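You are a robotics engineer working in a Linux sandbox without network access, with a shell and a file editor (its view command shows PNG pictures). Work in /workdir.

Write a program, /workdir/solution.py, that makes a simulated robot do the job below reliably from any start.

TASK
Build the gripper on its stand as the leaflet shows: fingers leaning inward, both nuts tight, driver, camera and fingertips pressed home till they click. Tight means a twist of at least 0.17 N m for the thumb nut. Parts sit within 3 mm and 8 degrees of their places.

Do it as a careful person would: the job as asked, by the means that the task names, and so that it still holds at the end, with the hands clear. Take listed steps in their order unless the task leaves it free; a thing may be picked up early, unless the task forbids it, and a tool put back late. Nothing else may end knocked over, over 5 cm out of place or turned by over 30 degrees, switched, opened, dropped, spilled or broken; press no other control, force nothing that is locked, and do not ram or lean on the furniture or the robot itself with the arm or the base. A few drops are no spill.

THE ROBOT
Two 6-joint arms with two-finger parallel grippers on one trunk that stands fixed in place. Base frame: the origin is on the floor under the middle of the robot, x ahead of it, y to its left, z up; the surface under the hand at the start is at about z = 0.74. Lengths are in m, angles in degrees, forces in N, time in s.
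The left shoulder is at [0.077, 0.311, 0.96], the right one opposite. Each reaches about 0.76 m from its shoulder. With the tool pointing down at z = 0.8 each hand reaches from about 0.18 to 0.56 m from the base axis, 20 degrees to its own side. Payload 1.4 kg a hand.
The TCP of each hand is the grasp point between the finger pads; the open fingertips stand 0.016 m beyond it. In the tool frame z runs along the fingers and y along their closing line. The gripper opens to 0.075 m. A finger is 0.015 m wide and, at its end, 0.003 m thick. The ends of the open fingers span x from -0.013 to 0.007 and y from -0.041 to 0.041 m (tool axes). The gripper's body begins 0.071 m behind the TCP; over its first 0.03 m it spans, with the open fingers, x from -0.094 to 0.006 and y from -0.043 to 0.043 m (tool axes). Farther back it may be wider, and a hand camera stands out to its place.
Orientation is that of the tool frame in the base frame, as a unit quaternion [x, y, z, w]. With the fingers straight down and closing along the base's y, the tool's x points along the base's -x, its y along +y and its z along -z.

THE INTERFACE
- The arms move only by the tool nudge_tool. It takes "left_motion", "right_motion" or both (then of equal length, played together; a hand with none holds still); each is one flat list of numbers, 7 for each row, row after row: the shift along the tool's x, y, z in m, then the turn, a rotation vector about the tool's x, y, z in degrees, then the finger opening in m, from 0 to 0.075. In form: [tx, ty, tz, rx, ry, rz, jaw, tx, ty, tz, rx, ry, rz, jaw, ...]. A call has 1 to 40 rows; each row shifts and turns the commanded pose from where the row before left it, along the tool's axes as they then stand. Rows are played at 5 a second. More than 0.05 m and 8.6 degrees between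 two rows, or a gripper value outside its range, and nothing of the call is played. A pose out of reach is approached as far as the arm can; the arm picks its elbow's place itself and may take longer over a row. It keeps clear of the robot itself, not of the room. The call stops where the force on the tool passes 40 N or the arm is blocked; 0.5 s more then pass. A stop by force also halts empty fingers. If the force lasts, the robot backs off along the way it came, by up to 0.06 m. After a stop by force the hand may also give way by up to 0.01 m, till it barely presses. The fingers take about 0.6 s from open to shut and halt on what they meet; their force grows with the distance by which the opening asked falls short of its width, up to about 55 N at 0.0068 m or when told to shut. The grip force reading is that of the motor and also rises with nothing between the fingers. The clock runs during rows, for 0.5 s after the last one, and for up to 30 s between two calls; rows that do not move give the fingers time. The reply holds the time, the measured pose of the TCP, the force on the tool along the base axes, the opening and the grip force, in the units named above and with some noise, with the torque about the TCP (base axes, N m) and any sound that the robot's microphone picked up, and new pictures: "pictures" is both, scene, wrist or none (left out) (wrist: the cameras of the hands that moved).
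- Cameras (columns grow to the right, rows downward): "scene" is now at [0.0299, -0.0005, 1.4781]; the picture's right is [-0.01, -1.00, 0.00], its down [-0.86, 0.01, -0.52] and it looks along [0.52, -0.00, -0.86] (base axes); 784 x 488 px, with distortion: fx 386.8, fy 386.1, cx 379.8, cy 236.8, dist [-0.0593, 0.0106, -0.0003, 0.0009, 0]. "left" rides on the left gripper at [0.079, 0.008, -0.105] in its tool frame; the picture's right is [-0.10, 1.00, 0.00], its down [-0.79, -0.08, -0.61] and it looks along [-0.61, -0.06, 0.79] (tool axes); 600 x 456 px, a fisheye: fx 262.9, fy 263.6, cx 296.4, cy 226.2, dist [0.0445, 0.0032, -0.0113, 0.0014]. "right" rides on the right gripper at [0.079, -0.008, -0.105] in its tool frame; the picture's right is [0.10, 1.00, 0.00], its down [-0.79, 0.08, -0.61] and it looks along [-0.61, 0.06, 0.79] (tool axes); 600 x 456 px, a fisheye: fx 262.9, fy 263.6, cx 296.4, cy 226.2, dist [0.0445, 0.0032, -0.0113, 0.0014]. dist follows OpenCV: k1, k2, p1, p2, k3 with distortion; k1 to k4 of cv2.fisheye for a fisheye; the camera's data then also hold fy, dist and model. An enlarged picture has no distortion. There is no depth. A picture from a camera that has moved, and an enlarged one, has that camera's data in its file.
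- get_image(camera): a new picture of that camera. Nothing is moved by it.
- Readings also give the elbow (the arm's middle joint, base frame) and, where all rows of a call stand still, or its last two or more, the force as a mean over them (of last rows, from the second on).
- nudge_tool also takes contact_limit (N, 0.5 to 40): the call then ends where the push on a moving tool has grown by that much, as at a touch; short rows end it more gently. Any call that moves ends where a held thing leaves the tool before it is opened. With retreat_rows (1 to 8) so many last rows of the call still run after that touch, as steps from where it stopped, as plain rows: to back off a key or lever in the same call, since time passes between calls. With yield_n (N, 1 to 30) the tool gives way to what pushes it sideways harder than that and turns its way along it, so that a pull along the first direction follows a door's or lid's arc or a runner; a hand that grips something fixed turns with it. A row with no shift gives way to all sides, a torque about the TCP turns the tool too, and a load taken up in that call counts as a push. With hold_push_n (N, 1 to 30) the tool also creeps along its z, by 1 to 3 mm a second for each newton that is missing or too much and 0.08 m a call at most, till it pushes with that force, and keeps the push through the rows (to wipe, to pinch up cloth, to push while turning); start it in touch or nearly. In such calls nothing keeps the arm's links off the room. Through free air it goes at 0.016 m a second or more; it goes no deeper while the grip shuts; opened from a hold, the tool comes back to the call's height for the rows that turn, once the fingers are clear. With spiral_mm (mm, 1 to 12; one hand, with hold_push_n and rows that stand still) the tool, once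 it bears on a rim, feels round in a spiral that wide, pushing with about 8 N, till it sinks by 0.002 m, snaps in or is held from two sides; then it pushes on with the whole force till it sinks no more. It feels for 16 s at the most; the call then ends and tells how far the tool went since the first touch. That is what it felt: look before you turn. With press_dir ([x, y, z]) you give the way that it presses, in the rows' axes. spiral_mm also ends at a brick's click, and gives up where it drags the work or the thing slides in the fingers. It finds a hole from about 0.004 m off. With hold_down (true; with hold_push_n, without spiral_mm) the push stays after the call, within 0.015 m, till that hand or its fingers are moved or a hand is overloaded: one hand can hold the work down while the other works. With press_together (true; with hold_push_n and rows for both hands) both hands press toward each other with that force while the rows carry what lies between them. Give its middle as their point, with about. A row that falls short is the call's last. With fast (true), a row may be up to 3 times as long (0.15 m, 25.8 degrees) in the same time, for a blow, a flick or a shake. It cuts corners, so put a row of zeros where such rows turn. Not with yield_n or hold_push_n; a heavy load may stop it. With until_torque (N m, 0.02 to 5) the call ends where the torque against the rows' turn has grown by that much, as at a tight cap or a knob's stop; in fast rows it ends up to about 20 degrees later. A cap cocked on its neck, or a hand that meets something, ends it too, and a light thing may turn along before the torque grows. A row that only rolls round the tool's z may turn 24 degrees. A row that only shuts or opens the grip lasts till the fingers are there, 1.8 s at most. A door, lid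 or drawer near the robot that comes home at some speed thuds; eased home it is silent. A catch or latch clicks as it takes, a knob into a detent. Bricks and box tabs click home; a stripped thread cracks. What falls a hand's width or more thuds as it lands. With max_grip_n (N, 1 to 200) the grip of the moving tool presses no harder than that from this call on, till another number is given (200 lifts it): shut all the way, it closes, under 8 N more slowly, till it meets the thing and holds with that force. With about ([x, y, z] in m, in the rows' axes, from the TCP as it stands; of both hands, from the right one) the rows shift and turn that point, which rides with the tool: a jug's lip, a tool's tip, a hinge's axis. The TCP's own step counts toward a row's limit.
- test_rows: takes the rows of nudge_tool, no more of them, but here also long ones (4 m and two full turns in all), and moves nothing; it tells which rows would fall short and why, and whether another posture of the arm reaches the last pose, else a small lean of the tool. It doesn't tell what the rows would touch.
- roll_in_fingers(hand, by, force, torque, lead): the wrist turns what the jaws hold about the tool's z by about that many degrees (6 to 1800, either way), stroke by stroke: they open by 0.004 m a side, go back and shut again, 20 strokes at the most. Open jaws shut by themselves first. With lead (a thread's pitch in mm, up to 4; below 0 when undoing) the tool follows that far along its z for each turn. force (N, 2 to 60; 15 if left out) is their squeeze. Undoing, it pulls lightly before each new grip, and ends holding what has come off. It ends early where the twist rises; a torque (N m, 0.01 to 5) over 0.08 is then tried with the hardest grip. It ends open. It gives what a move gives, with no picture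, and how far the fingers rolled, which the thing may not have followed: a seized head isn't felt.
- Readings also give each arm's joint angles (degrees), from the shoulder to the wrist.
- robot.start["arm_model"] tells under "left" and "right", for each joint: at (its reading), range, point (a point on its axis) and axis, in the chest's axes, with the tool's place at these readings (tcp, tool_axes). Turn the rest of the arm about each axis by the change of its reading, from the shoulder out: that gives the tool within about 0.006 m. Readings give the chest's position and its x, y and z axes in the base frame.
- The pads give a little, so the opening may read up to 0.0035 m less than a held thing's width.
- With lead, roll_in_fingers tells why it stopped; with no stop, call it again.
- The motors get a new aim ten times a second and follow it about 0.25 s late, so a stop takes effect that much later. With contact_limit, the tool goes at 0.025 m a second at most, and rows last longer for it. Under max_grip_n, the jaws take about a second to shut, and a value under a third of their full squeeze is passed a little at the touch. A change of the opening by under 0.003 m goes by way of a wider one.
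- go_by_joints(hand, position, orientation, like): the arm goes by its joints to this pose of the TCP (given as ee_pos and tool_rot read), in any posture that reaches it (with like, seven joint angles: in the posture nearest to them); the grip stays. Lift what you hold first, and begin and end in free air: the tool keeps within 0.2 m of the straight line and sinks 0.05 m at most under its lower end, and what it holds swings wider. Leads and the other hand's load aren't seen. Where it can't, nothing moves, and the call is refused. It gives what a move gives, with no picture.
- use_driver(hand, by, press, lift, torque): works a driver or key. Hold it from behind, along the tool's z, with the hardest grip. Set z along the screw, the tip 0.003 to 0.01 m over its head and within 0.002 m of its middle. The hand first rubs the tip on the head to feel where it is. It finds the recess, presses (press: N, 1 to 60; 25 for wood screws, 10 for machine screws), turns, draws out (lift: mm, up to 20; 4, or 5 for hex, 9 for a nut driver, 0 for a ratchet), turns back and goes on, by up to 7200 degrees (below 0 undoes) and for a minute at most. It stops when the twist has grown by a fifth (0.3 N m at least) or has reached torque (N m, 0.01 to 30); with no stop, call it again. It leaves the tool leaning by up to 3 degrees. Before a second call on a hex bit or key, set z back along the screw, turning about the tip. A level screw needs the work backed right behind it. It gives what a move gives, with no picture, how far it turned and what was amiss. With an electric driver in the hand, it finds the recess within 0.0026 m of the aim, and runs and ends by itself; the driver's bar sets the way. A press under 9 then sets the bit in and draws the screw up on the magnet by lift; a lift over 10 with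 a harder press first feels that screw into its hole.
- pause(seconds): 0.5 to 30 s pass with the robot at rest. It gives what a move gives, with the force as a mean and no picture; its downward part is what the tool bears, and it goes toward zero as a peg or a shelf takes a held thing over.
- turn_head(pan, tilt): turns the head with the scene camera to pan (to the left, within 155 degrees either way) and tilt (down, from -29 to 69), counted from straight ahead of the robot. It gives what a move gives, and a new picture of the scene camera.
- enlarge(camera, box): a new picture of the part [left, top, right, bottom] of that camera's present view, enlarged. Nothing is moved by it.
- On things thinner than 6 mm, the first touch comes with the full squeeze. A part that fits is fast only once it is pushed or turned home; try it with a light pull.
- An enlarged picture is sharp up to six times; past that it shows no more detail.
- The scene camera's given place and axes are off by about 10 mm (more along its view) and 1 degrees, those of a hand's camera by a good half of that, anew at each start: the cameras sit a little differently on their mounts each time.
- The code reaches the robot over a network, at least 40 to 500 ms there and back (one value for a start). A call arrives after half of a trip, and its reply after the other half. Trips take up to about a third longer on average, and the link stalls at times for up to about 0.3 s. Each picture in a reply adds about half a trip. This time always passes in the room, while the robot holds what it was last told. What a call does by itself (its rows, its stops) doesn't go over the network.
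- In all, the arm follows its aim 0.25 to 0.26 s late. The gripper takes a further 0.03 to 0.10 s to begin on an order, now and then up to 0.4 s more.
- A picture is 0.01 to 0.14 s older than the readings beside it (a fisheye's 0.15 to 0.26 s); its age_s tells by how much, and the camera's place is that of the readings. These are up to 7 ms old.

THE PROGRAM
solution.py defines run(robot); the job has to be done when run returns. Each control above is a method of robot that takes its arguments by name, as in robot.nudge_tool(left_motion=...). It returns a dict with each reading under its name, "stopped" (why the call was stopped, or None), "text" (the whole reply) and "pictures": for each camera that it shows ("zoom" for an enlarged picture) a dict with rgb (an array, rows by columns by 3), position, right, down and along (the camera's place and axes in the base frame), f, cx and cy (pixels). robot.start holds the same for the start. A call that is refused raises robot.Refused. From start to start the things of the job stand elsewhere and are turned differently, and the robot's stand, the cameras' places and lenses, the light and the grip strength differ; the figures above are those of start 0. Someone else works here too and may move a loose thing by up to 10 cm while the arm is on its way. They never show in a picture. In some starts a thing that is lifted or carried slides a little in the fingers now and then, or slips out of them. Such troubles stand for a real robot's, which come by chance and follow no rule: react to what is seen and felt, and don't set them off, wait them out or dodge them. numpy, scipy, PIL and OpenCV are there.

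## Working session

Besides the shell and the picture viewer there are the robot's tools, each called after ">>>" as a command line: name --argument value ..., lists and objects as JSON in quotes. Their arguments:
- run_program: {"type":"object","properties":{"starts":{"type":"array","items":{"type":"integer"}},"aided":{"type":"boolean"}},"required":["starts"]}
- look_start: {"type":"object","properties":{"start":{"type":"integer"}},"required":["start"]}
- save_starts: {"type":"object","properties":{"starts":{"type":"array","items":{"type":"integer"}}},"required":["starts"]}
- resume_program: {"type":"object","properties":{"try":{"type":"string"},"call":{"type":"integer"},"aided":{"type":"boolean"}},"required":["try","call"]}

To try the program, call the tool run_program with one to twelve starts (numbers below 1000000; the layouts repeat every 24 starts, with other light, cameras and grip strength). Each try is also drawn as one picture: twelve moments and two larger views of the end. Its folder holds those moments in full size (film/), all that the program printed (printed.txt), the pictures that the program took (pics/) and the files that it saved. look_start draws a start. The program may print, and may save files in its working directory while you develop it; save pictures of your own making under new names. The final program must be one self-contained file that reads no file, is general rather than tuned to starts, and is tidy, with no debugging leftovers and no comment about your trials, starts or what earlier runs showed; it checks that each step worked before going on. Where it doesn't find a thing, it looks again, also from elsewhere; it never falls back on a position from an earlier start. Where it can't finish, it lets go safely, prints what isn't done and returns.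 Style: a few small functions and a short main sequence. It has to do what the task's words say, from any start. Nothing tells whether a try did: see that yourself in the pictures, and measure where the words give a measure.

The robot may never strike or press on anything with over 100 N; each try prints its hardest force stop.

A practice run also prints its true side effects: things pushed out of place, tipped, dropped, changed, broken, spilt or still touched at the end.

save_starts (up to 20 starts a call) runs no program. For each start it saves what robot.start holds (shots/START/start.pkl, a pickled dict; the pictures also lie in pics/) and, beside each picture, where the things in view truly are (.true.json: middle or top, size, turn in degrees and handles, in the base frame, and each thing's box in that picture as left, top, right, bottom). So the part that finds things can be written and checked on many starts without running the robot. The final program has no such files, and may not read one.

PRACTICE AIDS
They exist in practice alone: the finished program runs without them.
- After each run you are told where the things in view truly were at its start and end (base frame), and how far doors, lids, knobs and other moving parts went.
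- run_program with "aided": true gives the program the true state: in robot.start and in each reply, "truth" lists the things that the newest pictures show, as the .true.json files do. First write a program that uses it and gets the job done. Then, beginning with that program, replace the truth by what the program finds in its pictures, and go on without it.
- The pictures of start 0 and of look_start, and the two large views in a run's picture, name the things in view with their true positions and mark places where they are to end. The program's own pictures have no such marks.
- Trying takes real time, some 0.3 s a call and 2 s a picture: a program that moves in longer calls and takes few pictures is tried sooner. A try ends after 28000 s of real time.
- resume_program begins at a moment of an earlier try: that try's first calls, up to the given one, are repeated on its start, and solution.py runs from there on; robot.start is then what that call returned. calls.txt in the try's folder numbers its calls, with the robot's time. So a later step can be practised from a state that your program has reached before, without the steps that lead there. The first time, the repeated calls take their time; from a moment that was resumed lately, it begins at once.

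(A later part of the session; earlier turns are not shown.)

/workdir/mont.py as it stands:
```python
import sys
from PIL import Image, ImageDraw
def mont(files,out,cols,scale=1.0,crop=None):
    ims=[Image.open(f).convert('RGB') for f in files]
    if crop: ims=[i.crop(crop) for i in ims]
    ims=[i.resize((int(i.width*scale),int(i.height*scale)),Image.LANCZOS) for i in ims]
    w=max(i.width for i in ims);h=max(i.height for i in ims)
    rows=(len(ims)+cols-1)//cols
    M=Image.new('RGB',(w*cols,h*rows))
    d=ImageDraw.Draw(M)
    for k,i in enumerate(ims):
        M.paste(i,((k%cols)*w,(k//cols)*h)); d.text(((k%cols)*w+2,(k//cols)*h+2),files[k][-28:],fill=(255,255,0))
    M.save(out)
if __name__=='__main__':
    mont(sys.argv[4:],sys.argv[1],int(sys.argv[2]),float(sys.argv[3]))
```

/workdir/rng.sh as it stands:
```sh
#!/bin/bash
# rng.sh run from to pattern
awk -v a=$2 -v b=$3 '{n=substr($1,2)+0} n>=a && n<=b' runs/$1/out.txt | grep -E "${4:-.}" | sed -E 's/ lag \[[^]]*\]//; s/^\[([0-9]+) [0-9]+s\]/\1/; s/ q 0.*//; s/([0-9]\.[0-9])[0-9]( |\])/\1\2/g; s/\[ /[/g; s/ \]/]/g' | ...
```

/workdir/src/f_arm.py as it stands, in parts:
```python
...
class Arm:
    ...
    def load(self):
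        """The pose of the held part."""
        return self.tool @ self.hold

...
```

```bash
cd /workdir && python st.py 025; ls runs/025_start42 | grep -v '^f[0-9]' | head -50
```

```text
025_start30 fintR26:k2<26 ! down fingertip [ 300. -480.]> driL22:k2h3s1p1* motR22:k2h2s2 chalL38:k2h12s10w6 pinR46:k2<145 ! down pinion [ 300. -440.]> pinR0:k1h3s2 sliL42:k2h5s2 sliL38:k3h10s4w4 covR22:k1h2s3w1 nutR0:k1h4s2(S 0.2 -0.1 6.3 0.5 0.1 0.0)ttttTT nutL22:k2h2s2(S -0.0 -0.3 5.8 -0.1 0.1 -0.0)ttTT finR22:k1h4s2w1 finR30:k2h3s3w2 fintR26:k2h2s1p3* fintR30:k2h2s1p3* camR50:k1<605 ! down camera [ 300. -480.]> camR38:k2h3s1p1* END 1767s real 1716

025_start42 driR30:k1h3s1w1p1* motR30:k3h4s2 chalR46:k2h4s5 pinR38:k2<98 ! down pinion [ 340. -520.]> pinR22:k1<108 ! down pinion [ 340. -520.]> pinR22:k1<117 ! down pinion [ 340. -520.]> pinR22:k1h2s3w1 sliR22:k2h3s2w1 sliL46:k2h2s2 covR38:k2h2s3w1 nutR22:k2h2s1w1(S -0.1 -0.4 6.3 0.1 0.3 -0.0)tttTT nutR34:k1h1s2(S -0.2 -0.3 5.9 -0.0 -0.1 0.0)tttttttttTT finR30:k1h1s2 finR34:k1h2s2w1 fintR30:k1h3s1p5*(S 1.2 2.3 -0.3 -3.0 0.4 -0.5) fintR34:k1h3s1p3*(S -1.3 -3.4 -0.4 1.6 -1.2 -0.7) camL42:k1<744 ! moved camera 35 to [473. 238.] tilt 90><744 >> nudge_tool ['heard: thud', 'stopped in row 13 (left hand): the held thing left the tool; the commanded pose is now the measured><744 TROUBLE the camera slipped out of the fingers><767 TROUBLE no camera is in sight and within reach><768 TROUBLE no camera is in sight and within reach><769 TROUBLE no camera is in sight and within reach><770 TROUBLE no camera is in sight and within reach><771 TROUBLE no camera is in sight and within reach><772 TROUBLE no camera is in sight and within reach><773 TROUBLE no camera is in sight and within reach><773 line 1813, in persist raise Trouble(f"the {seat.kind} gave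 too much trouble") <run_path>.Trouble: the camera gave too much trouble> END 1899s real 1752

025_start44 nutL26:k1<26 ! down nut [260. -80.]> driR30:k2h2s1w1p1*<52 >> nudge_tool ['heard: pop']> driL34:k1<56 TROUBLE the driver is not where it was> driL30:k1<63 TROUBLE the driver is not where it was> driL30:k1<70 TROUBLE the driver is not where it was> driL22:k2p1* motL22:k2h3s2 chalL30:k2h1s4w2 pinL26:k2h2s2w2 sliL34:k2h2s2 sliL22:k2h2s2w1 covR26:k2h2s3w2 nutR0:k3h3s2w1(S 0.3 0.3 6.3 1.8 0.4 -0.2)TT nutR30:k2h1s2(S -0.1 0.0 5.8 -0.2 0.1 -0.0)tttTT finR26:k2h6s2w1 finR42:k1<508 ! down finger [298. 157.]> finL30:k2h3s2w1(S 0.9 -2.1 0.3 -0.4 0.1 0.0) fintR30:k1h3s1p4* fintR34:k2h8s2w2p1* camL38:k2h3s1p1* END 1699s real 1596

025_start59 nutR42:k1<22 ! moved fingertip 56 to [691. -63.] tilt 0><25 ! down nut [ 340. -560.]> fintR42:<34 TROUBLE the fingertip is not where it was> driL46:k2h5s2w2p1* motR22:k1h3s2 chalL10:k1<97 ! down channel [340. 160.]> chalR34:k2h3s6w4 pinR22:k2h2s3 sliR22:k2h1s2w1 sliL46:k1h2s2 covR34:k1h1s3 nutR22:k1h3s2(S -0.0 0.1 6.2 0.1 0.4 -0.0)TT nutR30:k1h5s2(S -0.1 -0.0 5.7 -0.0 0.1 -0.0)ttttttttT<566 >> nudge_tool ['stopped in row 5 (right hand): the held thing left the tool; the commanded pose is now the measured one']><566 TROUBLE stopped in row 5 (right hand): the held thing left the tool; the commanded pose is now the measured one>tT finR26:k1h3s2 finR30:k1h9s8w6(S -0.7 0.6 1.4 0.7 0.1 0.0) fintR30:k2h2s2p5*(S 2.0 2.4 -0.6 -3.4 -0.7 -0.1)<688 TROUBLE no fingertip is in sight and within reach><691 TROUBLE no fingertip is in sight and within reach><692 TROUBLE no fingertip is in sight and within reach><693 TROUBLE no fingertip is in sight and within reach><694 TROUBLE no fingertip is in sight and within reach><695 TROUBLE no fingertip is in sight and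 within reach><696 TROUBLE no fingertip is in sight and within reach><697 TROUBLE no fingertip is in sight and within reach><697 e 1813, in persist raise Trouble(f"the {seat.kind} gave too much trouble") <run_path>.Trouble: the fingertip gave too much trouble> END 1737s real 1626

calls.txt
ck_0_20.pkl
ck_10_672.pkl
ck_11_692.pkl
ck_12_715.pkl
ck_13_737.pkl
ck_1_41.pkl
ck_2_65.pkl
ck_3_91.pkl
ck_4_142.pkl
ck_5_164.pkl
ck_6_184.pkl
ck_7_207.pkl
ck_8_359.pkl
ck_9_656.pkl
ck_s_20.pkl
film
film.png
fix.pkl
out.txt
pics
printed.txt
raw.txt
solution.py
```

```bash
cd /workdir && grep -l "left the tool" runs/*/raw.txt; grep -c "=====" runs/*/out.txt | awk -F: '{s+=$2} END {print s, NR}'; grep "left the tool" runs/*/raw.txt | cut -c1-140; cat slides.py; python slides.py 02 | tail -30
```

```text
runs/011_start2/raw.txt
runs/023_start10/raw.txt
runs/024_start28/raw.txt
runs/025_start42/raw.txt
runs/025_start59/raw.txt
249 52
runs/011_start2/raw.txt:77 nudge_tool {'left_motion': 25, 'pictures': 'wrist'} time: 142.5 | left_ee_pos: [0.4045, -0.0232, 0.8659] | left_t
runs/023_start10/raw.txt:297 nudge_tool {'right_motion': 24, 'max_grip_n': 12} time: 909.0 | left_ee_pos: [0.1132, 0.5536, 1.0033] | left_to
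runs/024_start28/raw.txt:560 nudge_tool {'left_motion': 40} time: 1315.5 | left_ee_pos: [0.0671, 0.6929, 0.8988] | left_tool_rot: [-0.455, 0
runs/025_start42/raw.txt:744 nudge_tool {'left_motion': 40, 'pictures': 'wrist'} time: 1847.3 | left_ee_pos: [0.4869, 0.0825, 0.9681] | left
runs/025_start59/raw.txt:566 nudge_tool {'right_motion': 13, 'until_torque': 0.42} time: 1413.3 | left_ee_pos: [0.1119, 0.5531, 1.0048] | le
import sys,re,glob,numpy as np
for d in sorted(sum((glob.glob(f'runs/{p}*') for p in sys.argv[1:]),[])):
    k='';o=[];last=None
    for l in open(d+'/out.txt'):
        if '=====' in l: k=l.split()[3]
        if 'held' in l and ('wide' in l or 'firm' in l): last=l
        elif last and ' put ' in l:
            v=[float(x) for x in re.findall(r'-?\d+\.\d*',last)]
            if np.linalg.norm(v[1:4])>1.5 or np.linalg.norm(v[4:7])>2 or v[0]<.6: o.append(f"{last.split()[0][1:]} {k} {l.split()[3]} q{v[0]} {np.round(v[1:7],1).tolist()}")
            last=None
    if o: print(d[5:],o[:6])
023_start10 ['160 cover 0 q0.91 [0.1, 0.2, 0.5, 0.2, -3.6, 0.0]', '187 cover 2 q0.93 [-0.0, -0.0, -0.2, -0.0, 2.1, 0.0]', '277 nut 0 q0.89 [1.8, 0.4, -2.8, -0.0, -1.4, -0.0]']
023_start26 ['116 channel 2 q0.81 [0.2, 0.0, -0.5, -0.0, 2.6, 0.1]', '513 camera 0 q0.9 [-2.4, 0.1, -1.2, 0.1, 1.0, -0.3]']
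023_start27 ['88 channel 0 q0.68 [-0.8, 0.7, 1.5, -0.5, -0.1, 0.9]', '105 channel 2 q0.62 [0.9, 0.1, -0.3, -0.3, 2.3, -0.5]', '136 slider 0 q0.87 [3.2, 0.1, 4.9, 0.2, 2.8, 0.1]', '272 nut 3 q0.85 [0.1, -0.0, 0.2, 0.0, -2.0, -0.0]']
023_start8 ['37 driver 1 q0.87 [1.3, -0.0, 0.5, 0.2, 8.1, -0.2]', '39 driver 1 q0.87 [-1.0, 0.1, -1.0, -0.4, -8.7, -0.1]', '87 channel 2 q0.58 [0.6, 0.2, -0.2, 0.4, 0.7, -0.2]', '89 channel 3 q0.57 [0.2, -0.0, -0.1, -0.1, 0.3, 0.1]', '91 channel 3 q0.58 [0.1, -0.0, -0.3, -0.1, 0.1, -0.0]', '194 cover 2 q0.97 [-0.1, 0.0, -0.2, -0.1, 2.2, 0.2]']
024_start24 ['795 finger 0 q0.79 [0.1, 0.4, -2.8, -0.4, 0.7, 0.1]']
024_start28 ['72 motor 0 q0.76 [0.4, 0.1, 2.2, -0.2, -0.9, 0.2]', '90 channel 0 q0.8 [0.0, 0.2, -0.3, -0.0, -5.2, -0.2]', '200 nut 1 q0.79 [-0.0, -0.0, -0.0, -0.2, 2.3, 0.0]', '541 fingertip 0 q0.94 [-0.1, -0.2, -0.0, 2.0, 0.3, -0.5]', '551 fingertip 1 q0.9 [-0.1, -0.0, 3.5, -0.2, -0.7, 0.1]']
025_start30 ['91 channel 3 q0.54 [-0.3, -0.2, -0.4, -0.1, 12.5, -0.3]', '109 channel 3 q0.59 [-1.8, -0.1, -1.1, 0.1, 0.4, 0.2]', '111 channel 3 q0.58 [-0.3, 0.1, 0.4, 0.0, 0.1, 0.1]', '116 channel 1 q0.65 [7.2, 0.0, 5.2, 0.2, -1.2, -0.3]', '393 nut 0 q0.72 [1.0, 0.2, -1.6, -0.1, 2.1, 0.1]', '399 nut 2 q0.7 [0.3, 0.0, 0.0, 0.0, -2.7, -0.0]']
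025_start44 ['219 nut 0 q0.75 [-0.2, -0.0, 0.0, -0.0, 3.1, 0.0]']
025_start59 ['66 driver 2 q0.97 [0.9, -1.2, 3.1, 0.1, -0.2, -0.4]', '221 nut 1 q0.76 [-0.6, 0.1, 1.1, -0.2, -3.8, 0.1]', '355 nut 1 q0.72 [-0.4, -0.0, 0.9, -0.0, -3.3, -0.0]']
```

View /workdir/runs/025_start42/film.png

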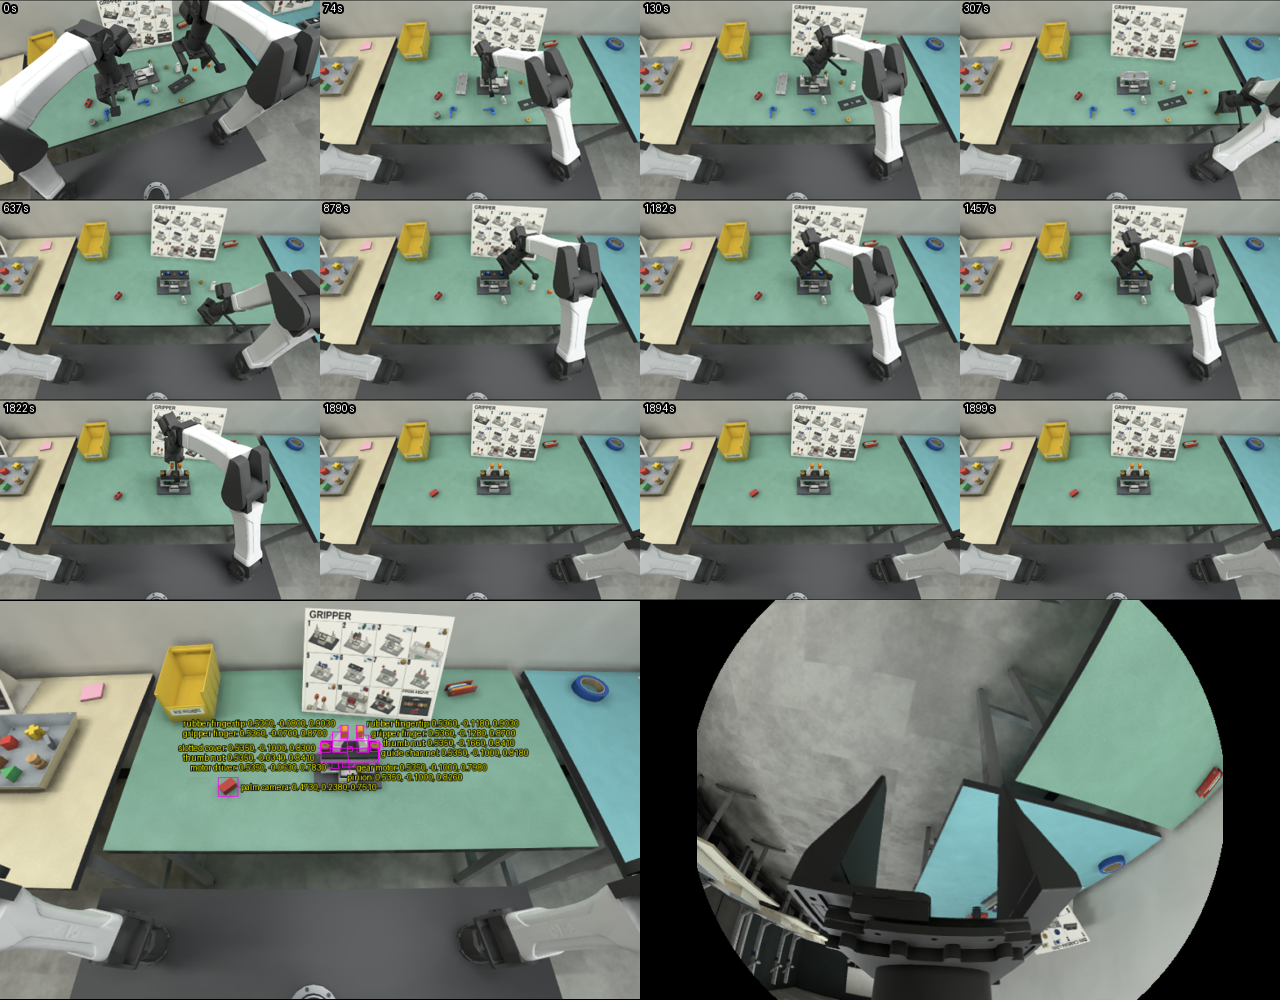

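```bash
cd /workdir && grep "left the tool" runs/011_start2/raw.txt | grep -oE "(heard|stopped)[^|]*"; N=12 ./rng.sh 011_start2 70 80 "=====|>>|TROU|moved"; echo; N=22 ./rng.sh 024_start28 535 575 "=====|>>|TROU|moved|down"; echo;  N=22 ./rng.sh 025_start42 735 746; grep -E "^74[2-4] " runs/025_start42/raw.txt | cut -c1-260
```

```text
stopped in row 12 (left hand): the held thing left the tool; the commanded pose is now the measured one
70 >> nudge_tool ['stops so far: 1, the hardest at 44 N']
71 >> nudge_tool ['stops so far: 1, the hardest at 44 N', "stopped in row 9 (left hand): the force on the tool changed by as much as was asked; the co
73 >> nudge_tool ['stops so far: 1, the hardest at 44 N']
74 >> nudge_tool ['stops so far: 1, the hardest at 44 N']
75 ===== pinion True left 0 [0. 0. 19.] 13.1 1.85
76 >> go_by_joints ['stops so far: 1, the hardest at 44 N']
77 >> nudge_tool ['stops so far: 1, the hardest at 44 N', 'stopped in row 12 (left hand): the held thing left the tool; the commanded pose is now the 
77 TROUBLE the arm was stopped on its way: stopped in row 12 (left hand): the held thing left the tool; the commanded pose is now the measured one
78 >> go_by_joints ['stops so far: 1, the hardest at 44 N']
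79 >> nudge_tool ['stops so far: 1, the hardest at 44 N']
80 ===== pinion True left 0 [0. 0. 19.] 13.1 1.94

539 >> nudge_tool ['left hand out of reach, approached as far as the arm can: row 10 (row 10: joint 4 at its end (1 is at the shoulder); short by 0.00
554 >> nudge_tool ["left hand out of reach, approached as far as the arm can: row 20 (row 20: the arm would meet the robot's body; short by 0.007 m an
556 >> nudge_tool ["left hand out of reach, approached as far as the arm can: row 1 (row 1: the arm would meet the robot's body; short by 0.0 m and 4.
557 >> nudge_tool ['stopped in row 25 (left hand): the force on the tool passed its limit at 48 N (the readings are from after the stop); the commande
557 TROUBLE stopped in row 25 (left hand): the force on the tool passed its limit at 48 N (the readings are from after the stop); the commanded pose i
558 ! down fingertip [260. 280.]
560 ! moved fingertip 650 to [97. 873.] tilt 90
560 >> nudge_tool ['heard: thud', 'stopped in row 10 (left hand): the held thing left the tool; the commanded pose is now the measured one']
560 TROUBLE the fingertip slipped out of the fingers
575 ===== fingertip True left 50 [0. 0. 14.] 21.0 7.7 skew 8.00

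737 fix 217 right zoom 0.6 [-1.2 -0.1 0.0] [0.0 0.2 -0.0]
737 seat fingertip 0.7 [-2.8 0.0 -0.4] [-0.2 -1.9 -0.6] -0.32
737 SEAT [-1.3 -3.3 -0.4] [1.5 -1.1 -0.6] b 47 F [-1. -0.5 -3.4]
738 ===== camera True left 42 [0. 0. 20.] 44.0 3.7 skew 0.00
740 fix 218 left fisheye 0.9 [-0.8 1.6 0.0] [0.1 -0.0 -0.1]
740 refit camera [0.0 -0.0 -0.] -0.0 0.0 0.90
740 pick 0 [0.8 1.5 41.1] [0.3 -0.2 0.6] b 91 F [-4.1 1.7 1.]
741 fix 219 left fisheye 0.7 [0.2 0.8 0.5] [0.1 -0.0 -0.1]
741 refit camera [-0.0 -0.0 0.] 0.0 -0.0 0.79
741 pick 1 [-1.4 1. -1.1] [0.2 0.0 -0.1] b 93 F [-2.7 1.3 2.3]
742 fix 220 left fisheye 0.0 [0. 0. 0.] [0. 0. 0.]
742 refit camera [1.0 1.1 0.] 0.0 -0.3 0.64
742 hold [-1.0 -0.2 -0.6 -0.0 -0.0 -0.0] -1.00
744 ! moved camera 35 to [473. 238.] tilt 90
744 >> nudge_tool ['heard: thud', 'stopped in row 13 (left hand): the held thing left the tool; the commanded pose is now the measured one']
744 TROUBLE the camera slipped out of the fingers
742 nudge_tool {'left_motion': 1, 'max_grip_n': 200, 'pictures': 'wrist'} time: 1841.0 | left_ee_pos: [0.4499, 0.2086, 0.7665] | left_tool_rot: [-0.428, 0.826, 0.178, 0.321] | left_ft_force: [-5.0, 2.0, 2.3] | left_mean force: [-3.12, 0.72, 2.48] | left_wrist_
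743 nudge_tool {'left_motion': 4} time: 1842.9 | left_ee_pos: [0.449, 0.2083, 0.8067] | left_tool_rot: [-0.427, 0.827, 0.178, 0.32] | left_ft_force: [-0.4, 0.1, -3.4] | left_wrist_torque: [0.07, -0.07, -0.01] | left_width: 0.043 | left_gripper_force: 57.9 | le
744 nudge_tool {'left_motion': 40, 'pictures': 'wrist'} time: 1847.3 | left_ee_pos: [0.4869, 0.0825, 0.9681] | left_tool_rot: [-0.254, 0.902, 0.105, 0.332] | left_ft_force: [5.3, -4.1, 1.7] | left_wrist_torque: [-0.19, 0.01, -0.05] | left_width: 0.0 | left_gri
```

```bash
cd /workdir && N=40 W=170 ./rng.sh 025_start42 400 656 "NUT|TIGHT"; N=40 W=170 ./rng.sh 025_start42 600 656 "NUT|TIGHT"
```

```text
404 NUT 5.1 [1.7 3.0 -0.4] right 32.0 4 -41.00
417 NUT 4.7 [2.0 2.5 -0.3] right 32.0 4 -156.00
430 NUT 4.4 [2.1 2.0 0.0] right 32.0 4 84.00
443 NUT 4.1 [1.9 2.2 -0.0] right 32.0 4 -37.00
456 NUT 3.8 [2.0 3.8 0.8] right 32.0 4 -157.00
469 NUT 3.5 [2.0 2.1 0.6] right 32.0 4 91.00
482 NUT 3.2 [3.5 2.1 0.4] right 32.0 4 -26.00
495 NUT 2.8 [3.0 2.9 1.2] right 32.0 4 -141.00
508 NUT 2.5 [1.8 2.4 0.1] right 32.0 4 102.00
521 NUT 2.2 [2.8 2.8 1.0] right 32.0 4 -15.00
534 NUT 1.8 [3.5 3.5 0.8] right 32.0 4 -128.00
547 NUT 1.5 [1.7 1.2 0.3] right 32.0 4 115.00
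560 NUT 1.2 [2.4 3.3 0.4] right 32.0 4 -4.00
573 NUT 0.9 [1.3 2.5 1.0] right 32.0 4 -116.00
586 NUT 0.6 [3. 3.2 0.6] right 32.0 4 129.00
599 NUT 0.3 [2.4 2.6 0.] right 32.0 4 12.00
601 TIGHT False [0.0 -0.9 0.4] [-0.0 -0.3 0.1] -22.33
604 NUT 0.2 [1.2 3.1 0.6] right 32.0 4 -11.00
606 TIGHT False [-0.1 -1.8 0.7] [-0.0 -0.3 0.1] -22.55
609 NUT 0.1 [2.2 3.6 1.4] right 32.0 4 -33.00
611 TIGHT False [0.0 -1.3 1.3] [-0.0 -0.4 0.0] -22.26
614 NUT 0.1 [0.5 1.8 0.1] right 32.0 4 -54.00
616 TIGHT False [-0.5 -1.5 0.6] [-0.0 -0.3 0.1] -22.75
619 NUT 0.0 [2.4 4.0 1.4] right 32.0 4 -78.00
621 TIGHT False [0.1 -1.3 1.3] [-0.1 -0.3 0.1] -22.56
624 NUT -0.0 [1.8 3.1 0.5] right 32.0 4 -100.00
626 TIGHT False [-0.8 -1.6 0.6] [-0.1 0.0 0.1] -22.81
629 NUT -0.0 [1.3 2.8 0.4] right 32.0 4 -123.00
631 TIGHT False [0.1 -1.7 0.1] [0. -0.3 0.0] -22.51
634 NUT -0.1 [1.0 0.8 0.] right 32.0 4 -144.00
636 TIGHT False [-0.4 -0.6 0.2] [-0.1 -0.2 0.1] -22.32
639 NUT -0.1 [2.3 3.6 1.] right 32.0 4 -166.00
641 TIGHT False [0.2 -1.0 1.1] [-0.1 -0.1 0.2] -21.76
644 NUT -0.1 [0.9 2.8 0.4] right 32.0 4 173.00
646 TIGHT True [0.5 -1.5 0.3] [0.0 -0.0 -0.0] -18.65
652 NUT 0.0 [2.6 0.2 -3.0] right 32.0 4 155.00
654 TIGHT True [3.2 -0.3 -3.2] [0.1 -0.1 -0.0] -5.93
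601 TIGHT False [0.0 -0.9 0.4] [-0.0 -0.3 0.1] -22.33
604 NUT 0.2 [1.2 3.1 0.6] right 32.0 4 -11.00
606 TIGHT False [-0.1 -1.8 0.7] [-0.0 -0.3 0.1] -22.55
609 NUT 0.1 [2.2 3.6 1.4] right 32.0 4 -33.00
611 TIGHT False [0.0 -1.3 1.3] [-0.0 -0.4 0.0] -22.26
614 NUT 0.1 [0.5 1.8 0.1] right 32.0 4 -54.00
616 TIGHT False [-0.5 -1.5 0.6] [-0.0 -0.3 0.1] -22.75
619 NUT 0.0 [2.4 4.0 1.4] right 32.0 4 -78.00
621 TIGHT False [0.1 -1.3 1.3] [-0.1 -0.3 0.1] -22.56
624 NUT -0.0 [1.8 3.1 0.5] right 32.0 4 -100.00
626 TIGHT False [-0.8 -1.6 0.6] [-0.1 0.0 0.1] -22.81
629 NUT -0.0 [1.3 2.8 0.4] right 32.0 4 -123.00
631 TIGHT False [0.1 -1.7 0.1] [0. -0.3 0.0] -22.51
634 NUT -0.1 [1.0 0.8 0.] right 32.0 4 -144.00
636 TIGHT False [-0.4 -0.6 0.2] [-0.1 -0.2 0.1] -22.32
639 NUT -0.1 [2.3 3.6 1.] right 32.0 4 -166.00
641 TIGHT False [0.2 -1.0 1.1] [-0.1 -0.1 0.2] -21.76
644 NUT -0.1 [0.9 2.8 0.4] right 32.0 4 173.00
646 TIGHT True [0.5 -1.5 0.3] [0.0 -0.0 -0.0] -18.65
652 NUT 0.0 [2.6 0.2 -3.0] right 32.0 4 155.00
654 TIGHT True [3.2 -0.3 -3.2] [0.1 -0.1 -0.0] -5.93
```

```bash
cd /workdir && N=90 W=130 ./rng.sh 025_start30 140 620 "=====|SEAT|put 4|seat (slider|finger )" | awk '!/seat slider/ || (c++%3==0)'; cat runs/025_start30/printed.txt | tail -5 | cut -c1-600
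```

```text
150 ===== pinion True right 0 [0. 0. 18.5] 13.1 2.5 skew 0.00
168 SEAT [-0.0 0.0 -0.2] [0.3 0.1 0.2] b 39 F [1.5 0.6 -2.6]
169 ===== slider True left 42 [0. 0. 23.] 12.0 3.1 skew 0.00
193 seat slider 0.8 [0.0 -0.0 -0.3] [-0.4 0.2 -0.3] -0.06
193 SEAT [0.3 0.4 -0.3] [-0.2 0.4 -0.3] b 41 F [1. -0.2 -3.6]
194 ===== slider True left 38 [0. 0. 23.] 16.0 4.6 skew -8.00
243 SEAT [0.6 0.2 0.5] [-0.4 0.0 -0.8] b 49 F [0.1 0. -3.6]
244 ===== cover True right 22 [0. 0. 8.] 56.0 2.2 skew 0.00
265 SEAT [0.2 0.1 0.3] [0.0 0.1 -0.4] b 48 F [-0.4 -0.5 -3.1]
266 ===== nut True right 0 [0. 0. 10.5] 23.7 0.2 skew 0.00
286 SEAT [0.1 -0.0 6.3] [0.4 0.0 0.0] b 51 F [1.5 0.2 -2.3]
384 ===== nut True left 22 [0. 0. 10.5] 23.7 1.0 skew 0.00
403 SEAT [-0.0 -0.2 5.7] [-0.0 0.0 -0.0] b 47 F [0.3 -0.9 -3.7]
505 ===== finger True right 22 [-2. 0. 32.] 21.2 0.8 skew 0.00
516 seat slider 0.7 [-0.2 -0.2 0.] [-0.2 -0.2 0.1] 0.01
522 seat slider 0.7 [-0.1 -0.4 0.] [-0.8 -0.6 1.3] -0.03
530 seat finger 0.8 [0.2 -0.0 1.1] [0.5 -0.5 -0.6] -0.33
530 SEAT [-0.9 -1. 1.1] [-0.7 -0.3 -0.6] b 27 F [-11.1 -4.7 -3.6]
531 ===== finger True right 30 [-6. 0. 42.] 20.6 2.7 skew 0.00
541 seat slider 0.6 [0.9 -0.0 0.] [-1.9 0.1 -1.0] -0.01
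547 seat slider 0.0 [0. 0. 0.] [0. 0. 0.] 0.00
557 seat finger 0.8 [-1.0 0.1 -1.2] [1.4 -0.9 -0.6] -0.37
557 SEAT [-0.6 -1.2 -1.2] [1.5 0.7 -0.6] b 37 F [-6.5 -3.2 -3.6]
558 ===== fingertip True right 26 [0. 0. 14.] 15.0 1.6 skew 0.00
566 seat finger 0.7 [-0.0 -0.3 -0.0] [0.5 -1.2 -0.0] -0.26
568 seat finger 0.7 [-0.0 -0.0 0.] [-0.0 -0.3 -0.2] -0.24
570 seat finger 0.7 [0.0 -0.0 0.] [0.0 -0.1 -0.1] -0.23
573 put 4 [2.2 -0.0 -0.0] [-0.0 -0.5 -0.4] b 53 F [3.9 3.2 10.5]
574 put 4 [2.1 0.4 -1.9] [-0.1 -0.6 -0.3] b 54 F [-5.7 -4.2 8.5]
575 put 4 [-0.0 0.4 -5.0] [-0.1 -0.3 -0.3] b 55 F [2.8 3. 15.5]
578 SEAT [0.1 -0.0 0.0] [0.7 -0.5 -0.4] b 46 F [-4.6 -2.4 -2.9]
579 ===== fingertip True right 30 [0. 0. 14.] 15.0 2.0 skew 0.00
587 seat finger 0.7 [1.6 -0.2 0.0] [0.3 -1.6 0.0] -0.60
589 seat finger 0.7 [0.0 -0.0 0.0] [0.0 -0.0 0.] -0.60
591 seat finger 0.7 [0.0 0.0 0.0] [-0.0 -0.0 0.0] -0.59
594 put 4 [0.4 -2.3 1.1] [-0.6 -0.4 -0.7] b 58 F [2.8 1.9 11.3]
595 put 4 [-1.0 -1.7 -2.1] [-0.7 -0.2 -0.6] b 59 F [0.4 0. 11.3]
596 put 4 [-1.1 -0.8 -4.5] [-0.6 0.2 -0.5] b 58 F [0.2 -0.2 17.6]
599 SEAT [-0.5 -1.0 0.2] [0.0 -0.4 -0.3] b 50 F [-2.2 -1.1 -2.4]
600 ===== camera True right 50 [0. 0. 20.] 22.0 4.4 skew -8.00
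610 ===== camera True right 38 [0. 0. 20.] 44.0 2.6 skew 0.00
```

```bash
cd /workdir && ls runs/025_start30/film runs/025_start30/pics | head -30; ls runs/025_start30/pics | wc -l; tail -3 runs/025_start30/calls.txt | cut -c1-200; ls runs/025_start30/pics | grep scene | tail; df -h . | tail -1; cat lib.py | head -40
```

```text
runs/025_start30/film:
00_0s.png
01_60s.png
02_117s.png
03_197s.png
04_313s.png
05_520s.png
06_688s.png
07_881s.png
08_1053s.png
09_1306s.png
10_1552s.png
11_1767s.png

runs/025_start30/pics:
000_left.json
000_left.png
000_right.json
000_right.png
000_scene.json
000_scene.png
006_scene.json
006_scene.png
007_zoom.json
007_zoom.png
008_zoom.json
008_zoom.png
009_zoom.json
009_zoom.png
010_zoom.json
562
627 1759.0 s nudge_tool
628 1759.2 s enlarge
629 1766.9 s nudge_tool
555_scene.json
555_scene.png
581_scene.json
581_scene.png
608_scene.json
608_scene.png
629_scene.json
629_scene.png
650_scene.json
650_scene.png
/dev/vda        252G  7.5G   74G  10% /
import json,os,pickle,sys,time,glob
for _f in sorted(glob.glob('/workdir/src/[a-y]_*.py')): exec(compile(open(_f).read(),_f,'exec'))
np.set_printoptions(precision=2,suppress=True,linewidth=200)
D=np.radians(1)
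_s=open('/workdir/pm.py').read();exec(_s[_s.index('def draw'):_s.index('def tool_of')])
def truthpose(t):
    n=t['name'].split()[-1];T=flat(*t['centre'],t['yaw'])@pose(-BODY[n].middle);T[2,3]=t['foot_top_z'][0];return n,T
def loadpic(f):
    j=json.load(open(f[:-4]+'.json'));j['rgb']=cv2.imread(f)[...,::-1];return j
def widefix(view,things,camera,own,n=40,sd=(.02,3)):
    best=None
    for st in np.random.default_rng(1).normal(size=(n,6))*np.linspace(0,1.5,n)[:,None]:
        d=np.r_[[sd[0]]*3,[sd[1]*D]*3];k=view.focal[0]/263
        f=Fit([view],lambda x:[scene_of(things,nudged(camera,x))+own],d*2,12*k,40*min(k,3),st*d)
        if best is None or f.quality>best.quality: best=f
        if best.quality>.62: break
    return best.quality,nudged(camera,best.x)
```

```bash
cd /workdir && N=60 W=130 ./rng.sh 025_start30 200 244 "put|SEAT" ; N=3 ./rng.sh 025_start30 243 243 "fix";  N=3 ./rng.sh 025_start30 265 265 "fix"; N=3 ./rng.sh 025_start30 557 557 "fix"; N=3 ./rng.sh 025_start30 599 599 "fix"
```

```text
203 put 0 [-0.1 3.6 43.2] [0.1 0.8 0.1] b 47 F [-1.8 -0.1 1.5]
205 put 1 [-3.6 -3.7 10.7] [-0.2 -0.0 0.6] b 56 F [3.8 -3.2 1.]
207 put 1 [0.8 1.4 17.5] [0.1 -0.1 0.2] b 53 F [-1.3 -0.5 2.]
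209 put 1 [0.1 0.8 13.7] [0.2 0.0 0.0] b 53 F [0.8 -1.5 1.9]
211 put 2 [2.0 0.2 10.2] [-0.5 -0.7 -0.1] b 54 F [3.2 -0.9 5.2]
213 put 3 [4.0 -1.3 10.3] [-0.8 -1.4 -0.9] b 54 F [-5.8 4.9 3.3]
215 put 3 [4.6 -2.4 10.2] [-0.3 -1.5 -1.0] b 54 F [-7.8 5.7 1.2]
218 put 1 [-0.9 -2.6 13.6] [-0.0 -0.1 -0.3] b 54 F [0.6 -1.6 1.8]
220 put 1 [0.8 1.4 14.4] [-0.1 -0.2 0.1] b 53 F [-2.2 1. 2.1]
222 put 1 [-0.1 0.9 13.8] [0.0 0.0 0.1] b 53 F [-0.7 -0.3 3.1]
224 put 2 [2.1 0.2 10.4] [-0.2 -0.4 -0.0] b 53 F [-0.9 0.6 5.2]
226 put 3 [3.9 0.0 10.1] [-0.9 -1.3 -0.5] b 54 F [3. -0.9 7.2]
228 put 3 [4.7 -2.1 10.4] [-0.8 -1.0 -0.9] b 53 F [-1.1 0.9 4.2]
231 put 1 [-0.7 -1.4 11.7] [0.2 0.2 -0.2] b 53 F [-3.1 1.3 0.7]
233 put 1 [0.7 2.0 15.1] [-0.1 -0.1 0.2] b 53 F [-3.7 1.1 1.2]
235 put 1 [1.2 0.4 14.1] [-0.0 -0.3 0.2] b 53 F [-2.9 1.5 1.]
237 put 1 [0.4 0.8 14.3] [0.1 -0.0 0.0] b 53 F [-0.8 -1.3 3.1]
239 put 2 [-0.2 0.6 6.8] [0.1 -0.0 0.] b 54 F [-1. 0.5 2.6]
241 put 2 [0.4 0.1 -0.0] [-0.7 -0.4 -0.1] b 55 F [-1.1 1.1 4.8]
243 SEAT [0.6 0.2 0.5] [-0.4 0.0 -0.8] b 49 F [0.1 0. -3.6]
243 fix 125 left zoom 0.5 [-0.4 -1.5 0.9] [0.1 0.0 -0.3]
265 fix 136 right zoom 0.7 [0.6 -0.5 0.9] [0.1 -0.0 0.1]
557 fix 212 right zoom 0.8 [0.0 -1.3 -0.9] [-0.4 -0.0 -0.0]
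599 fix 232 right zoom 0.6 [-0.1 -1.9 0.1] [-0.1 0.0 -0.2]
```

```bash
cd /workdir && rm -f tmp/m.png; python mont.py tmp/m.png 2 0.8 runs/025_start30/f{125,136,212,232}.jpg
```

```text
(no output)
```

View /workdir/tmp/m.png

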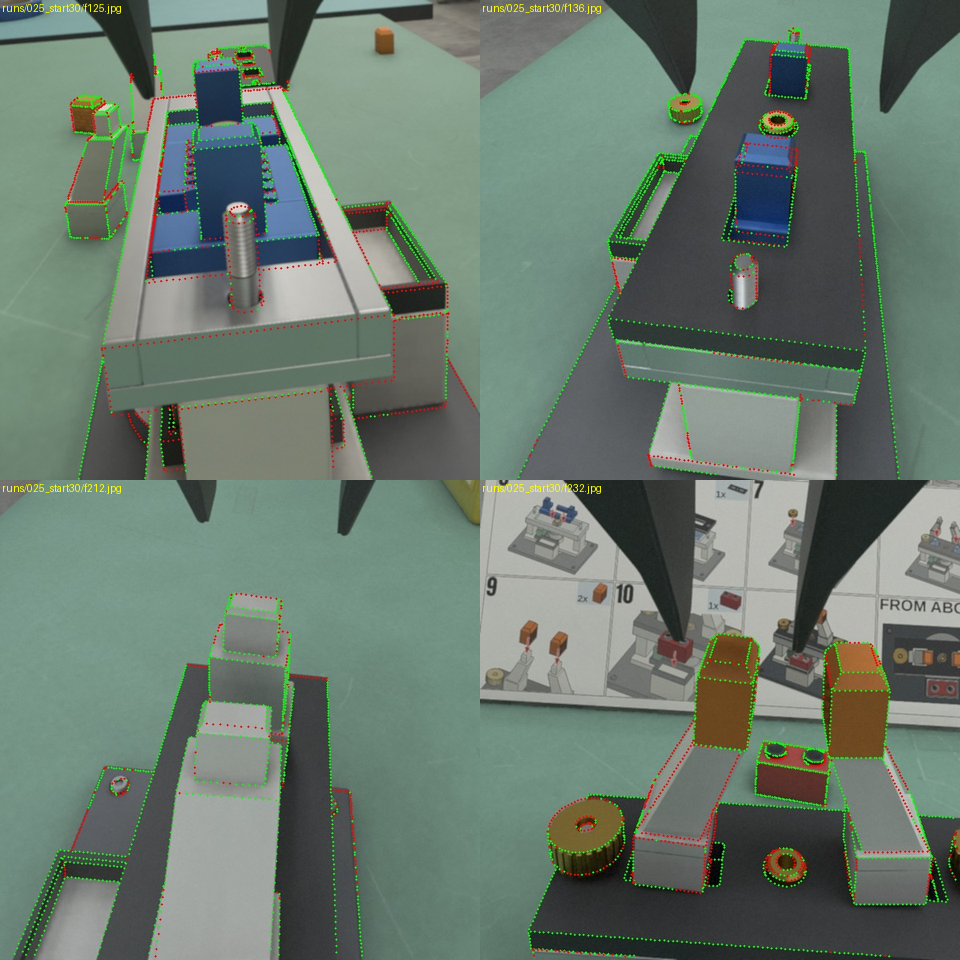

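View /workdir/start0/pics/000_scene.png

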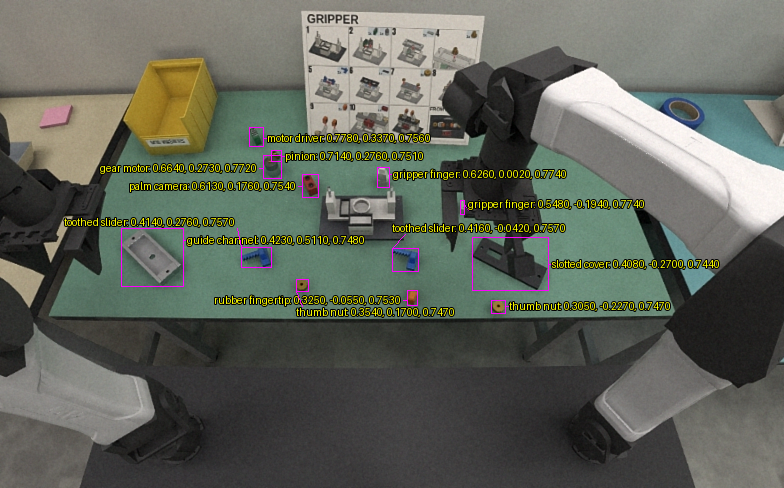

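```bash
cd /workdir && grep END runs/02[3-5]*/out.txt; ls shots | head -3; f=$(ls shots/0/*/*.true.json shots/0/*.true.json 2>/dev/null | head -1); echo $f; python -c "
import json,sys
d=json.load(open('$f'))
d=d if isinstance(d,list) else d.get('things',d)
print(len(d)); print(d[0]); print([t['name'] for t in d]); print({k for t in d for k in t})"
```

```text
runs/023_start10/out.txt:[297 909s] END pics 154 real 819.96 cpu 110.42
runs/023_start26/out.txt:[528 1521s] END pics 258 real 1535.95 cpu 204.04
runs/023_start27/out.txt:[486 1373s] END pics 234 real 1344.76 cpu 177.97
runs/023_start8/out.txt:[502 1418s] END pics 235 real 1419.04 cpu 179.66
runs/024_start24/out.txt:[928 2384s] END pics 271 real 2678.61 cpu 241.24
runs/024_start28/out.txt:[599 1384s] END pics 260 real 1762.81 cpu 200.75
runs/024_start35/out.txt:[107 284s] END pics 68 real 395.24 cpu 44.27
runs/024_start41/out.txt:[548 1058s] END pics 408 real 1182.45 cpu 174.17
runs/025_start30/out.txt:[629 1767s] END pics 278 real 1716.25 cpu 330.06
runs/025_start42/out.txt:[773 1899s] END pics 275 real 1752.52 cpu 341.63
runs/025_start44/out.txt:[617 1699s] END pics 269 real 1596.42 cpu 252.29
runs/025_start59/out.txt:[697 1737s] END pics 255 real 1626.84 cpu 256.35
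0
1
10
shots/0/pics/000_left.true.json
14
{'name': 'gear motor', 'centre': [0.664, 0.273, 0.772], 'size': [0.032, 0.032, 0.064], 'yaw': 158.0, 'tilt': 0, 'foot_top_z': [0.74, 0.804], 'box': [233, 289, 239, 312]}
['gear motor', 'guide channel', 'pinion', 'slotted cover', 'toothed slider', 'gripper finger', 'toothed slider', 'gripper finger', 'motor driver', 'thumb nut', 'rubber fingertip', 'thumb nut', 'rubber fingertip', 'palm camera']
{'box', 'size', 'tilt', 'name', 'yaw', 'centre', 'foot_top_z'}
```

```bash
cd /workdir && grep "! moved" runs/*/out.txt | cut -c6-110; grep -c "not where" runs/02[3-5]*/out.txt | tr '\n' ' '; echo; N=40 W=170 ./rng.sh 025_start44 44 56 "put|>>|refit|pick|SEAT"; grep -E "^(50|51|52) " runs/025_start44/raw.txt | grep -oE "^[0-9]+ nudge_tool [^}]*}|right_(ee_pos|ft_force|wrist_torque|width)[^|]*|heard[^|]*" | tr '\n' ' '
```

```text
024_start28/out.txt:[560 1316s] ! moved fingertip 650 to [ 97. 873.] tilt 90
024_start35/out.txt:[32 70s] ! moved nut 328 to [ 354. -446.] tilt 0
024_start35/out.txt:[46 117s] ! moved fingertip 311 to [ 345. -203.] tilt 0
024_start35/out.txt:[94 242s] ! moved channel 54 to [426. 238.] tilt 0
025_start42/out.txt:[744 1847s] ! moved camera 35 to [473. 238.] tilt 90
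025_start59/out.txt:[22 33s] ! moved fingertip 56 to [691. -63.] tilt 0
runs/023_start10/out.txt:0 runs/023_start26/out.txt:1 runs/023_start27/out.txt:0 runs/023_start8/out.txt:0 runs/024_start24/out.txt:0 runs/024_start28/out.txt:1 runs/024_start35/out.txt:1 runs/024_start41/out.txt:0 runs/025_start30/out.txt:0 runs/025_start42/out.txt:0 runs/025_start44/out.txt:3 runs/025_start59/out.txt:1 
44 put 1 [1.8 1.9 13.6] [0.6 -0.1 0.4] b 58 F [-0.8 -1.1 2.7]
46 put 1 [0.2 -0.3 12.0] [-0.1 0.2 0.1] b 57 F [-4.2 -5.6 1.4]
48 put 2 [-0.4 0.6 9.1] [-0.4 0.1 0.1] b 58 F [-0.4 0.5 5.8]
50 put 3 [0.3 -0.2 2.1] [-0.5 -0.4 -0.7] b 59 F [0.8 -0.2 -1.1]
51 >> nudge_tool ['heard: snap']
51 put 4 [-0.2 -0.1 -1.5] [-0.4 -0.4 -0.6] b 59 F [-3.5 -3.8 6.]
52 >> nudge_tool ['heard: pop']
53 SEAT [-0.2 -0.0 0.1] [0.2 0.0 0.2] b 56 F [1.5 0.1 -3.8]
55 refit driver [-0.2 0.1 0.] -0.3 -0.4 0.83
55 pick 0 [-1.2 0.1 42.9] [0.8 0.4 1.1] b 59 F [0. -2. 3.2]
56 refit driver [-2.0 -0.4 0.] 0.7 -0.0 0.38
56 pick 1 [-0.3 0.7 -0.2] [-0.0 -0.0 -0.2] b 62 F [-0.9 -0.1 2.9]
51 nudge_tool {'right_motion': 7} right_ee_pos: [0.4664, 0.0491, 0.8038]  right_ft_force: [-3.5, -3.8, 6.0]  right_wrist_torque: [0.02, 0.31, -0.05]  right_width: 0.015  heard: snap 52 nudge_tool {'right_motion': 10} right_ee_pos: [0.4626, 0.0449, 0.8327]  right_ft_force: [1.5, 0.1, -3.8]  right_wrist_torque: [0.04, -0.07, -0.01]  right_width: 0.0252  heard: pop 
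```

```bash
cd /workdir && grep -E "heard.*pop" runs/*/out.txt | cut -c6-110; for r in 024_start24 023_start10; do c=$(grep -E "heard.*pop" runs/$r/out.txt | head -1 | grep -oE "^\[[0-9]+" | tr -d '['); N=12 W=170 ./rng.sh $r $((c-4)) $((c+6)) "put|>>|SEAT|====="; done
```

```text
023_start10/out.txt:[45 90s] >> nudge_tool ['heard: pop']
024_start24/out.txt:[40 95s] >> nudge_tool ['heard: pop']
024_start24/out.txt:[74 215s] >> nudge_tool ['heard: pop']
025_start44/out.txt:[52 111s] >> nudge_tool ['heard: pop']
36 put 1 [-0.3 -0.0 14.9] [0.1 -0.3 -0.0] b 100 F [-1.2 -0.3 3.]
38 put 2 [-1.1 -0.2 5.6] [-0.1 0.0 -0.2] b 100 F [-5.3 0.7 2.6]
39 >> nudge_tool ['heard: snap']
39 put 4 [-1.2 -0.8 -1.2] [-0.2 0.2 -0.5] b 100 F [-6.1 3.3 9.3]
40 >> nudge_tool ['heard: pop']
41 SEAT [-0.0 -0.0 0.1] [0.1 -0.2 -0.8] b 99 F [0.2 -0.4 -5.]
41 ===== driver True left 10 [0. 0. 20.] 40.0 0.9 skew 0.00
46 >> nudge_tool ['heard: snap']
41 put 2 [0.7 -0.0 8.5] [0.0 0.0 0.0] b 39 F [-1.5 0.5 3.]
43 put 3 [0.4 -0.1 1.4] [-0.3 -0.2 -0.5] b 40 F [8.5 -5.9 0.3]
44 >> nudge_tool ['heard: snap']
44 put 4 [-0.6 -0.9 -1.7] [-0.3 -0.1 -0.6] b 41 F [6.1 -4.1 8.6]
45 >> nudge_tool ['heard: pop']
47 SEAT [-0.0 0.3 1.1] [0.1 -0.0 -0.2] b 37 F [2.3 -1.7 -3.3]
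47 ===== motor True right 10 [0. 0. 28.] 32.0 0.01
```

```bash
cd /workdir && N=40 W=170 ./rng.sh 024_start24 20 95 "put [2-4]|>>|SEAT|=====|TROU"; grep -E "^(39|40|73|74) " runs/024_start24/raw.txt | grep -oE "^[0-9]+ nudge_tool [^}]*}|left_(ee_pos|ft_force|wrist_torque|width)[^|]*|heard[^|]*" | tr '\n' ' '; grep -h "===== driver" runs/02[3-5]*/out.txt | cut -c1-70
```

```text
22 ===== driver True left 54 [0. 10. 26.] 16.0 15.2 skew -24.00
38 put 2 [-1.1 -0.2 5.6] [-0.1 0.0 -0.2] b 100 F [-5.3 0.7 2.6]
39 >> nudge_tool ['heard: snap']
39 put 4 [-1.2 -0.8 -1.2] [-0.2 0.2 -0.5] b 100 F [-6.1 3.3 9.3]
40 >> nudge_tool ['heard: pop']
41 SEAT [-0.0 -0.0 0.1] [0.1 -0.2 -0.8] b 99 F [0.2 -0.4 -5.]
41 ===== driver True left 10 [0. 0. 20.] 40.0 0.9 skew 0.00
46 >> nudge_tool ['heard: snap']
47 put 4 [-0.3 -0.5 -1.1] [-0.3 -0.1 -1.0] b 46 F [4.8 -1.1 10.2]
48 put 4 [-1.2 -1.5 -2.7] [-0.7 0.1 -1.1] b 46 F [-8.2 3.9 13.7]
49 put 4 [-1.7 -0.3 -4.0] [-0.9 0.4 -0.9] b 46 F [-8.1 3.7 18.4]
50 put 4 [-4.1 -2.1 -6.4] [-1.3 1.0 -0.9] b 46 F [1.8 1.4 23.]
51 put 4 [-5.0 -1.7 -7.7] [-1.6 1.8 -0.7] b 44 F [-0.7 1.6 27.]
54 SEAT [0.1 -0.5 1.9] [0.0 -0.1 -0.2] b 40 F [0.1 0.6 -3.4]
54 ===== driver True left 10 [0. 0. 20.] 40.0 1.4 skew 0.00
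59 put 4 [-0.6 -2.3 0.7] [-0.5 -0.1 -0.2] b 46 F [-8.9 3. 6.7]
60 put 4 [-1. -0.5 -0.7] [-0.6 0.2 -0.1] b 45 F [3.7 -0.7 15.]
61 put 4 [-1.5 -0.5 -1.8] [-0.8 0.2 -0.1] b 46 F [-0.8 0.7 18.7]
62 put 4 [-2.6 -1.6 -3.4] [-1.2 0.9 -0.3] b 45 F [-3.1 1.2 23.2]
63 put 4 [-4.8 -0.8 -5.4] [-1.3 1.5 -0.2] b 45 F [1. -0.8 26.1]
66 SEAT [0.1 -0.5 1.9] [0.0 -0.1 -0.2] b 39 F [1.5 0.1 -2.6]
66 TROUBLE the driver does not click
69 ===== driver True left 10 [0. 0. 20.] 40.0 2.0 skew 0.00
74 >> nudge_tool ['heard: pop']
82 put 2 [-0.3 -0.4 6.2] [-0.4 -0.1 0.2] b 46 F [-0.6 0.2 2.4]
83 >> nudge_tool ['heard: snap']
83 put 4 [-0.7 -0.8 -0.1] [-0.3 0.0 -0.0] b 45 F [-9.8 3. 8.3]
85 SEAT [0.0 -0.0 0.2] [-0.1 -0.0 0.2] b 43 F [0.9 0.8 -4.4]
86 ===== motor True left 34 [0. 0. 28.] 32.0 1.8 skew 0.00
39 nudge_tool {'left_motion': 9} left_ee_pos: [0.5118, 0.0849, 0.8005]  left_ft_force: [-6.1, 3.3, 9.3]  left_wrist_torque: [-0.03, 0.21, 0.06]  left_width: 0.0147  heard: snap 40 nudge_tool {'left_motion': 9} left_ee_pos: [0.505, 0.0874, 0.8253]  left_ft_force: [0.2, -0.4, -5.0]  left_wrist_torque: [-0.06, -0.06, -0.05]  left_width: 0.0198  heard: pop 73 nudge_tool {'left_motion': 1, 'max_grip_n': 200, 'pictures': 'wrist'} left_ee_pos: [0.5344, 0.0853, 0.7988]  left_ft_force: [-4.7, 1.9, 3.4]  left_wrist_torque: [0.18, 0.03, 0.11]  left_width: 0.039  74 nudge_tool {'left_motion': 4} left_ee_pos: [0.5354, 0.0859, 0.8373]  left_ft_force: [1.8, 0.0, -4.2]  left_wrist_torque: [0.07, -0.04, 0.05]  left_width: 0.039  heard: pop [24 30s] ===== driver True left 32 [ 0. 0. 25.] 40.00 2.58
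[27 24s] ===== driver True left 25 [ 0. 12. 25.] 16.00 2.89
[24 20s] ===== driver True right 25 [ 0. 0. 25.] 40.00 2.42
[28 25s] ===== driver True left 39 [ 0. 0. 25.] 40.00 3.36
[22 36s] ===== driver True left 54 [ 0. 10. 26.] 16.00 15.27 skew -24.
[41 95s] ===== driver True left 10 [ 0. 0. 20.] 40.00 0.98 skew 0.00
[54 141s] ===== driver True left 10 [ 0. 0. 20.] 40.00 1.48 skew 0.00
[69 193s] ===== driver True left 10 [ 0. 0. 20.] 40.00 2.01 skew 0.00
[45 47s] ===== driver True left 10 [ 0. 0. 20.] 40.00 0.12 skew 0.00
[45 111s] ===== driver True left 46 [ 0. 0. 26.] 40.00 6.21 skew 0.00
[23 34s] ===== driver True left 10 [ 0. 0. 20.] 40.00 0.12 skew 0.00
[33 72s] ===== driver True left 22 [ 0. 0. 20.] 40.00 2.02 skew 0.00
[21 26s] ===== driver True right 30 [ 0. 10. 20.] 16.00 3.10 skew 0.00
[33 57s] ===== driver True right 30 [ 0. 10. 20.] 16.00 3.10 skew 0.00
[53 111s] ===== driver True left 34 [ 0. 0. 20.] 40.00 1.78 skew 0.00
[61 152s] ===== driver True left 30 [ 0. 0. 20.] 40.00 1.20 skew 0.00
[68 179s] ===== driver True left 30 [ 0. 0. 20.] 40.00 1.15 skew 0.00
[75 207s] ===== driver True left 22 [ 0. 0. 26.] 40.00 1.24 skew 0.00
[39 103s] ===== driver True left 46 [ 0. 0. 26.] 40.00 6.14 skew 0.00
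```

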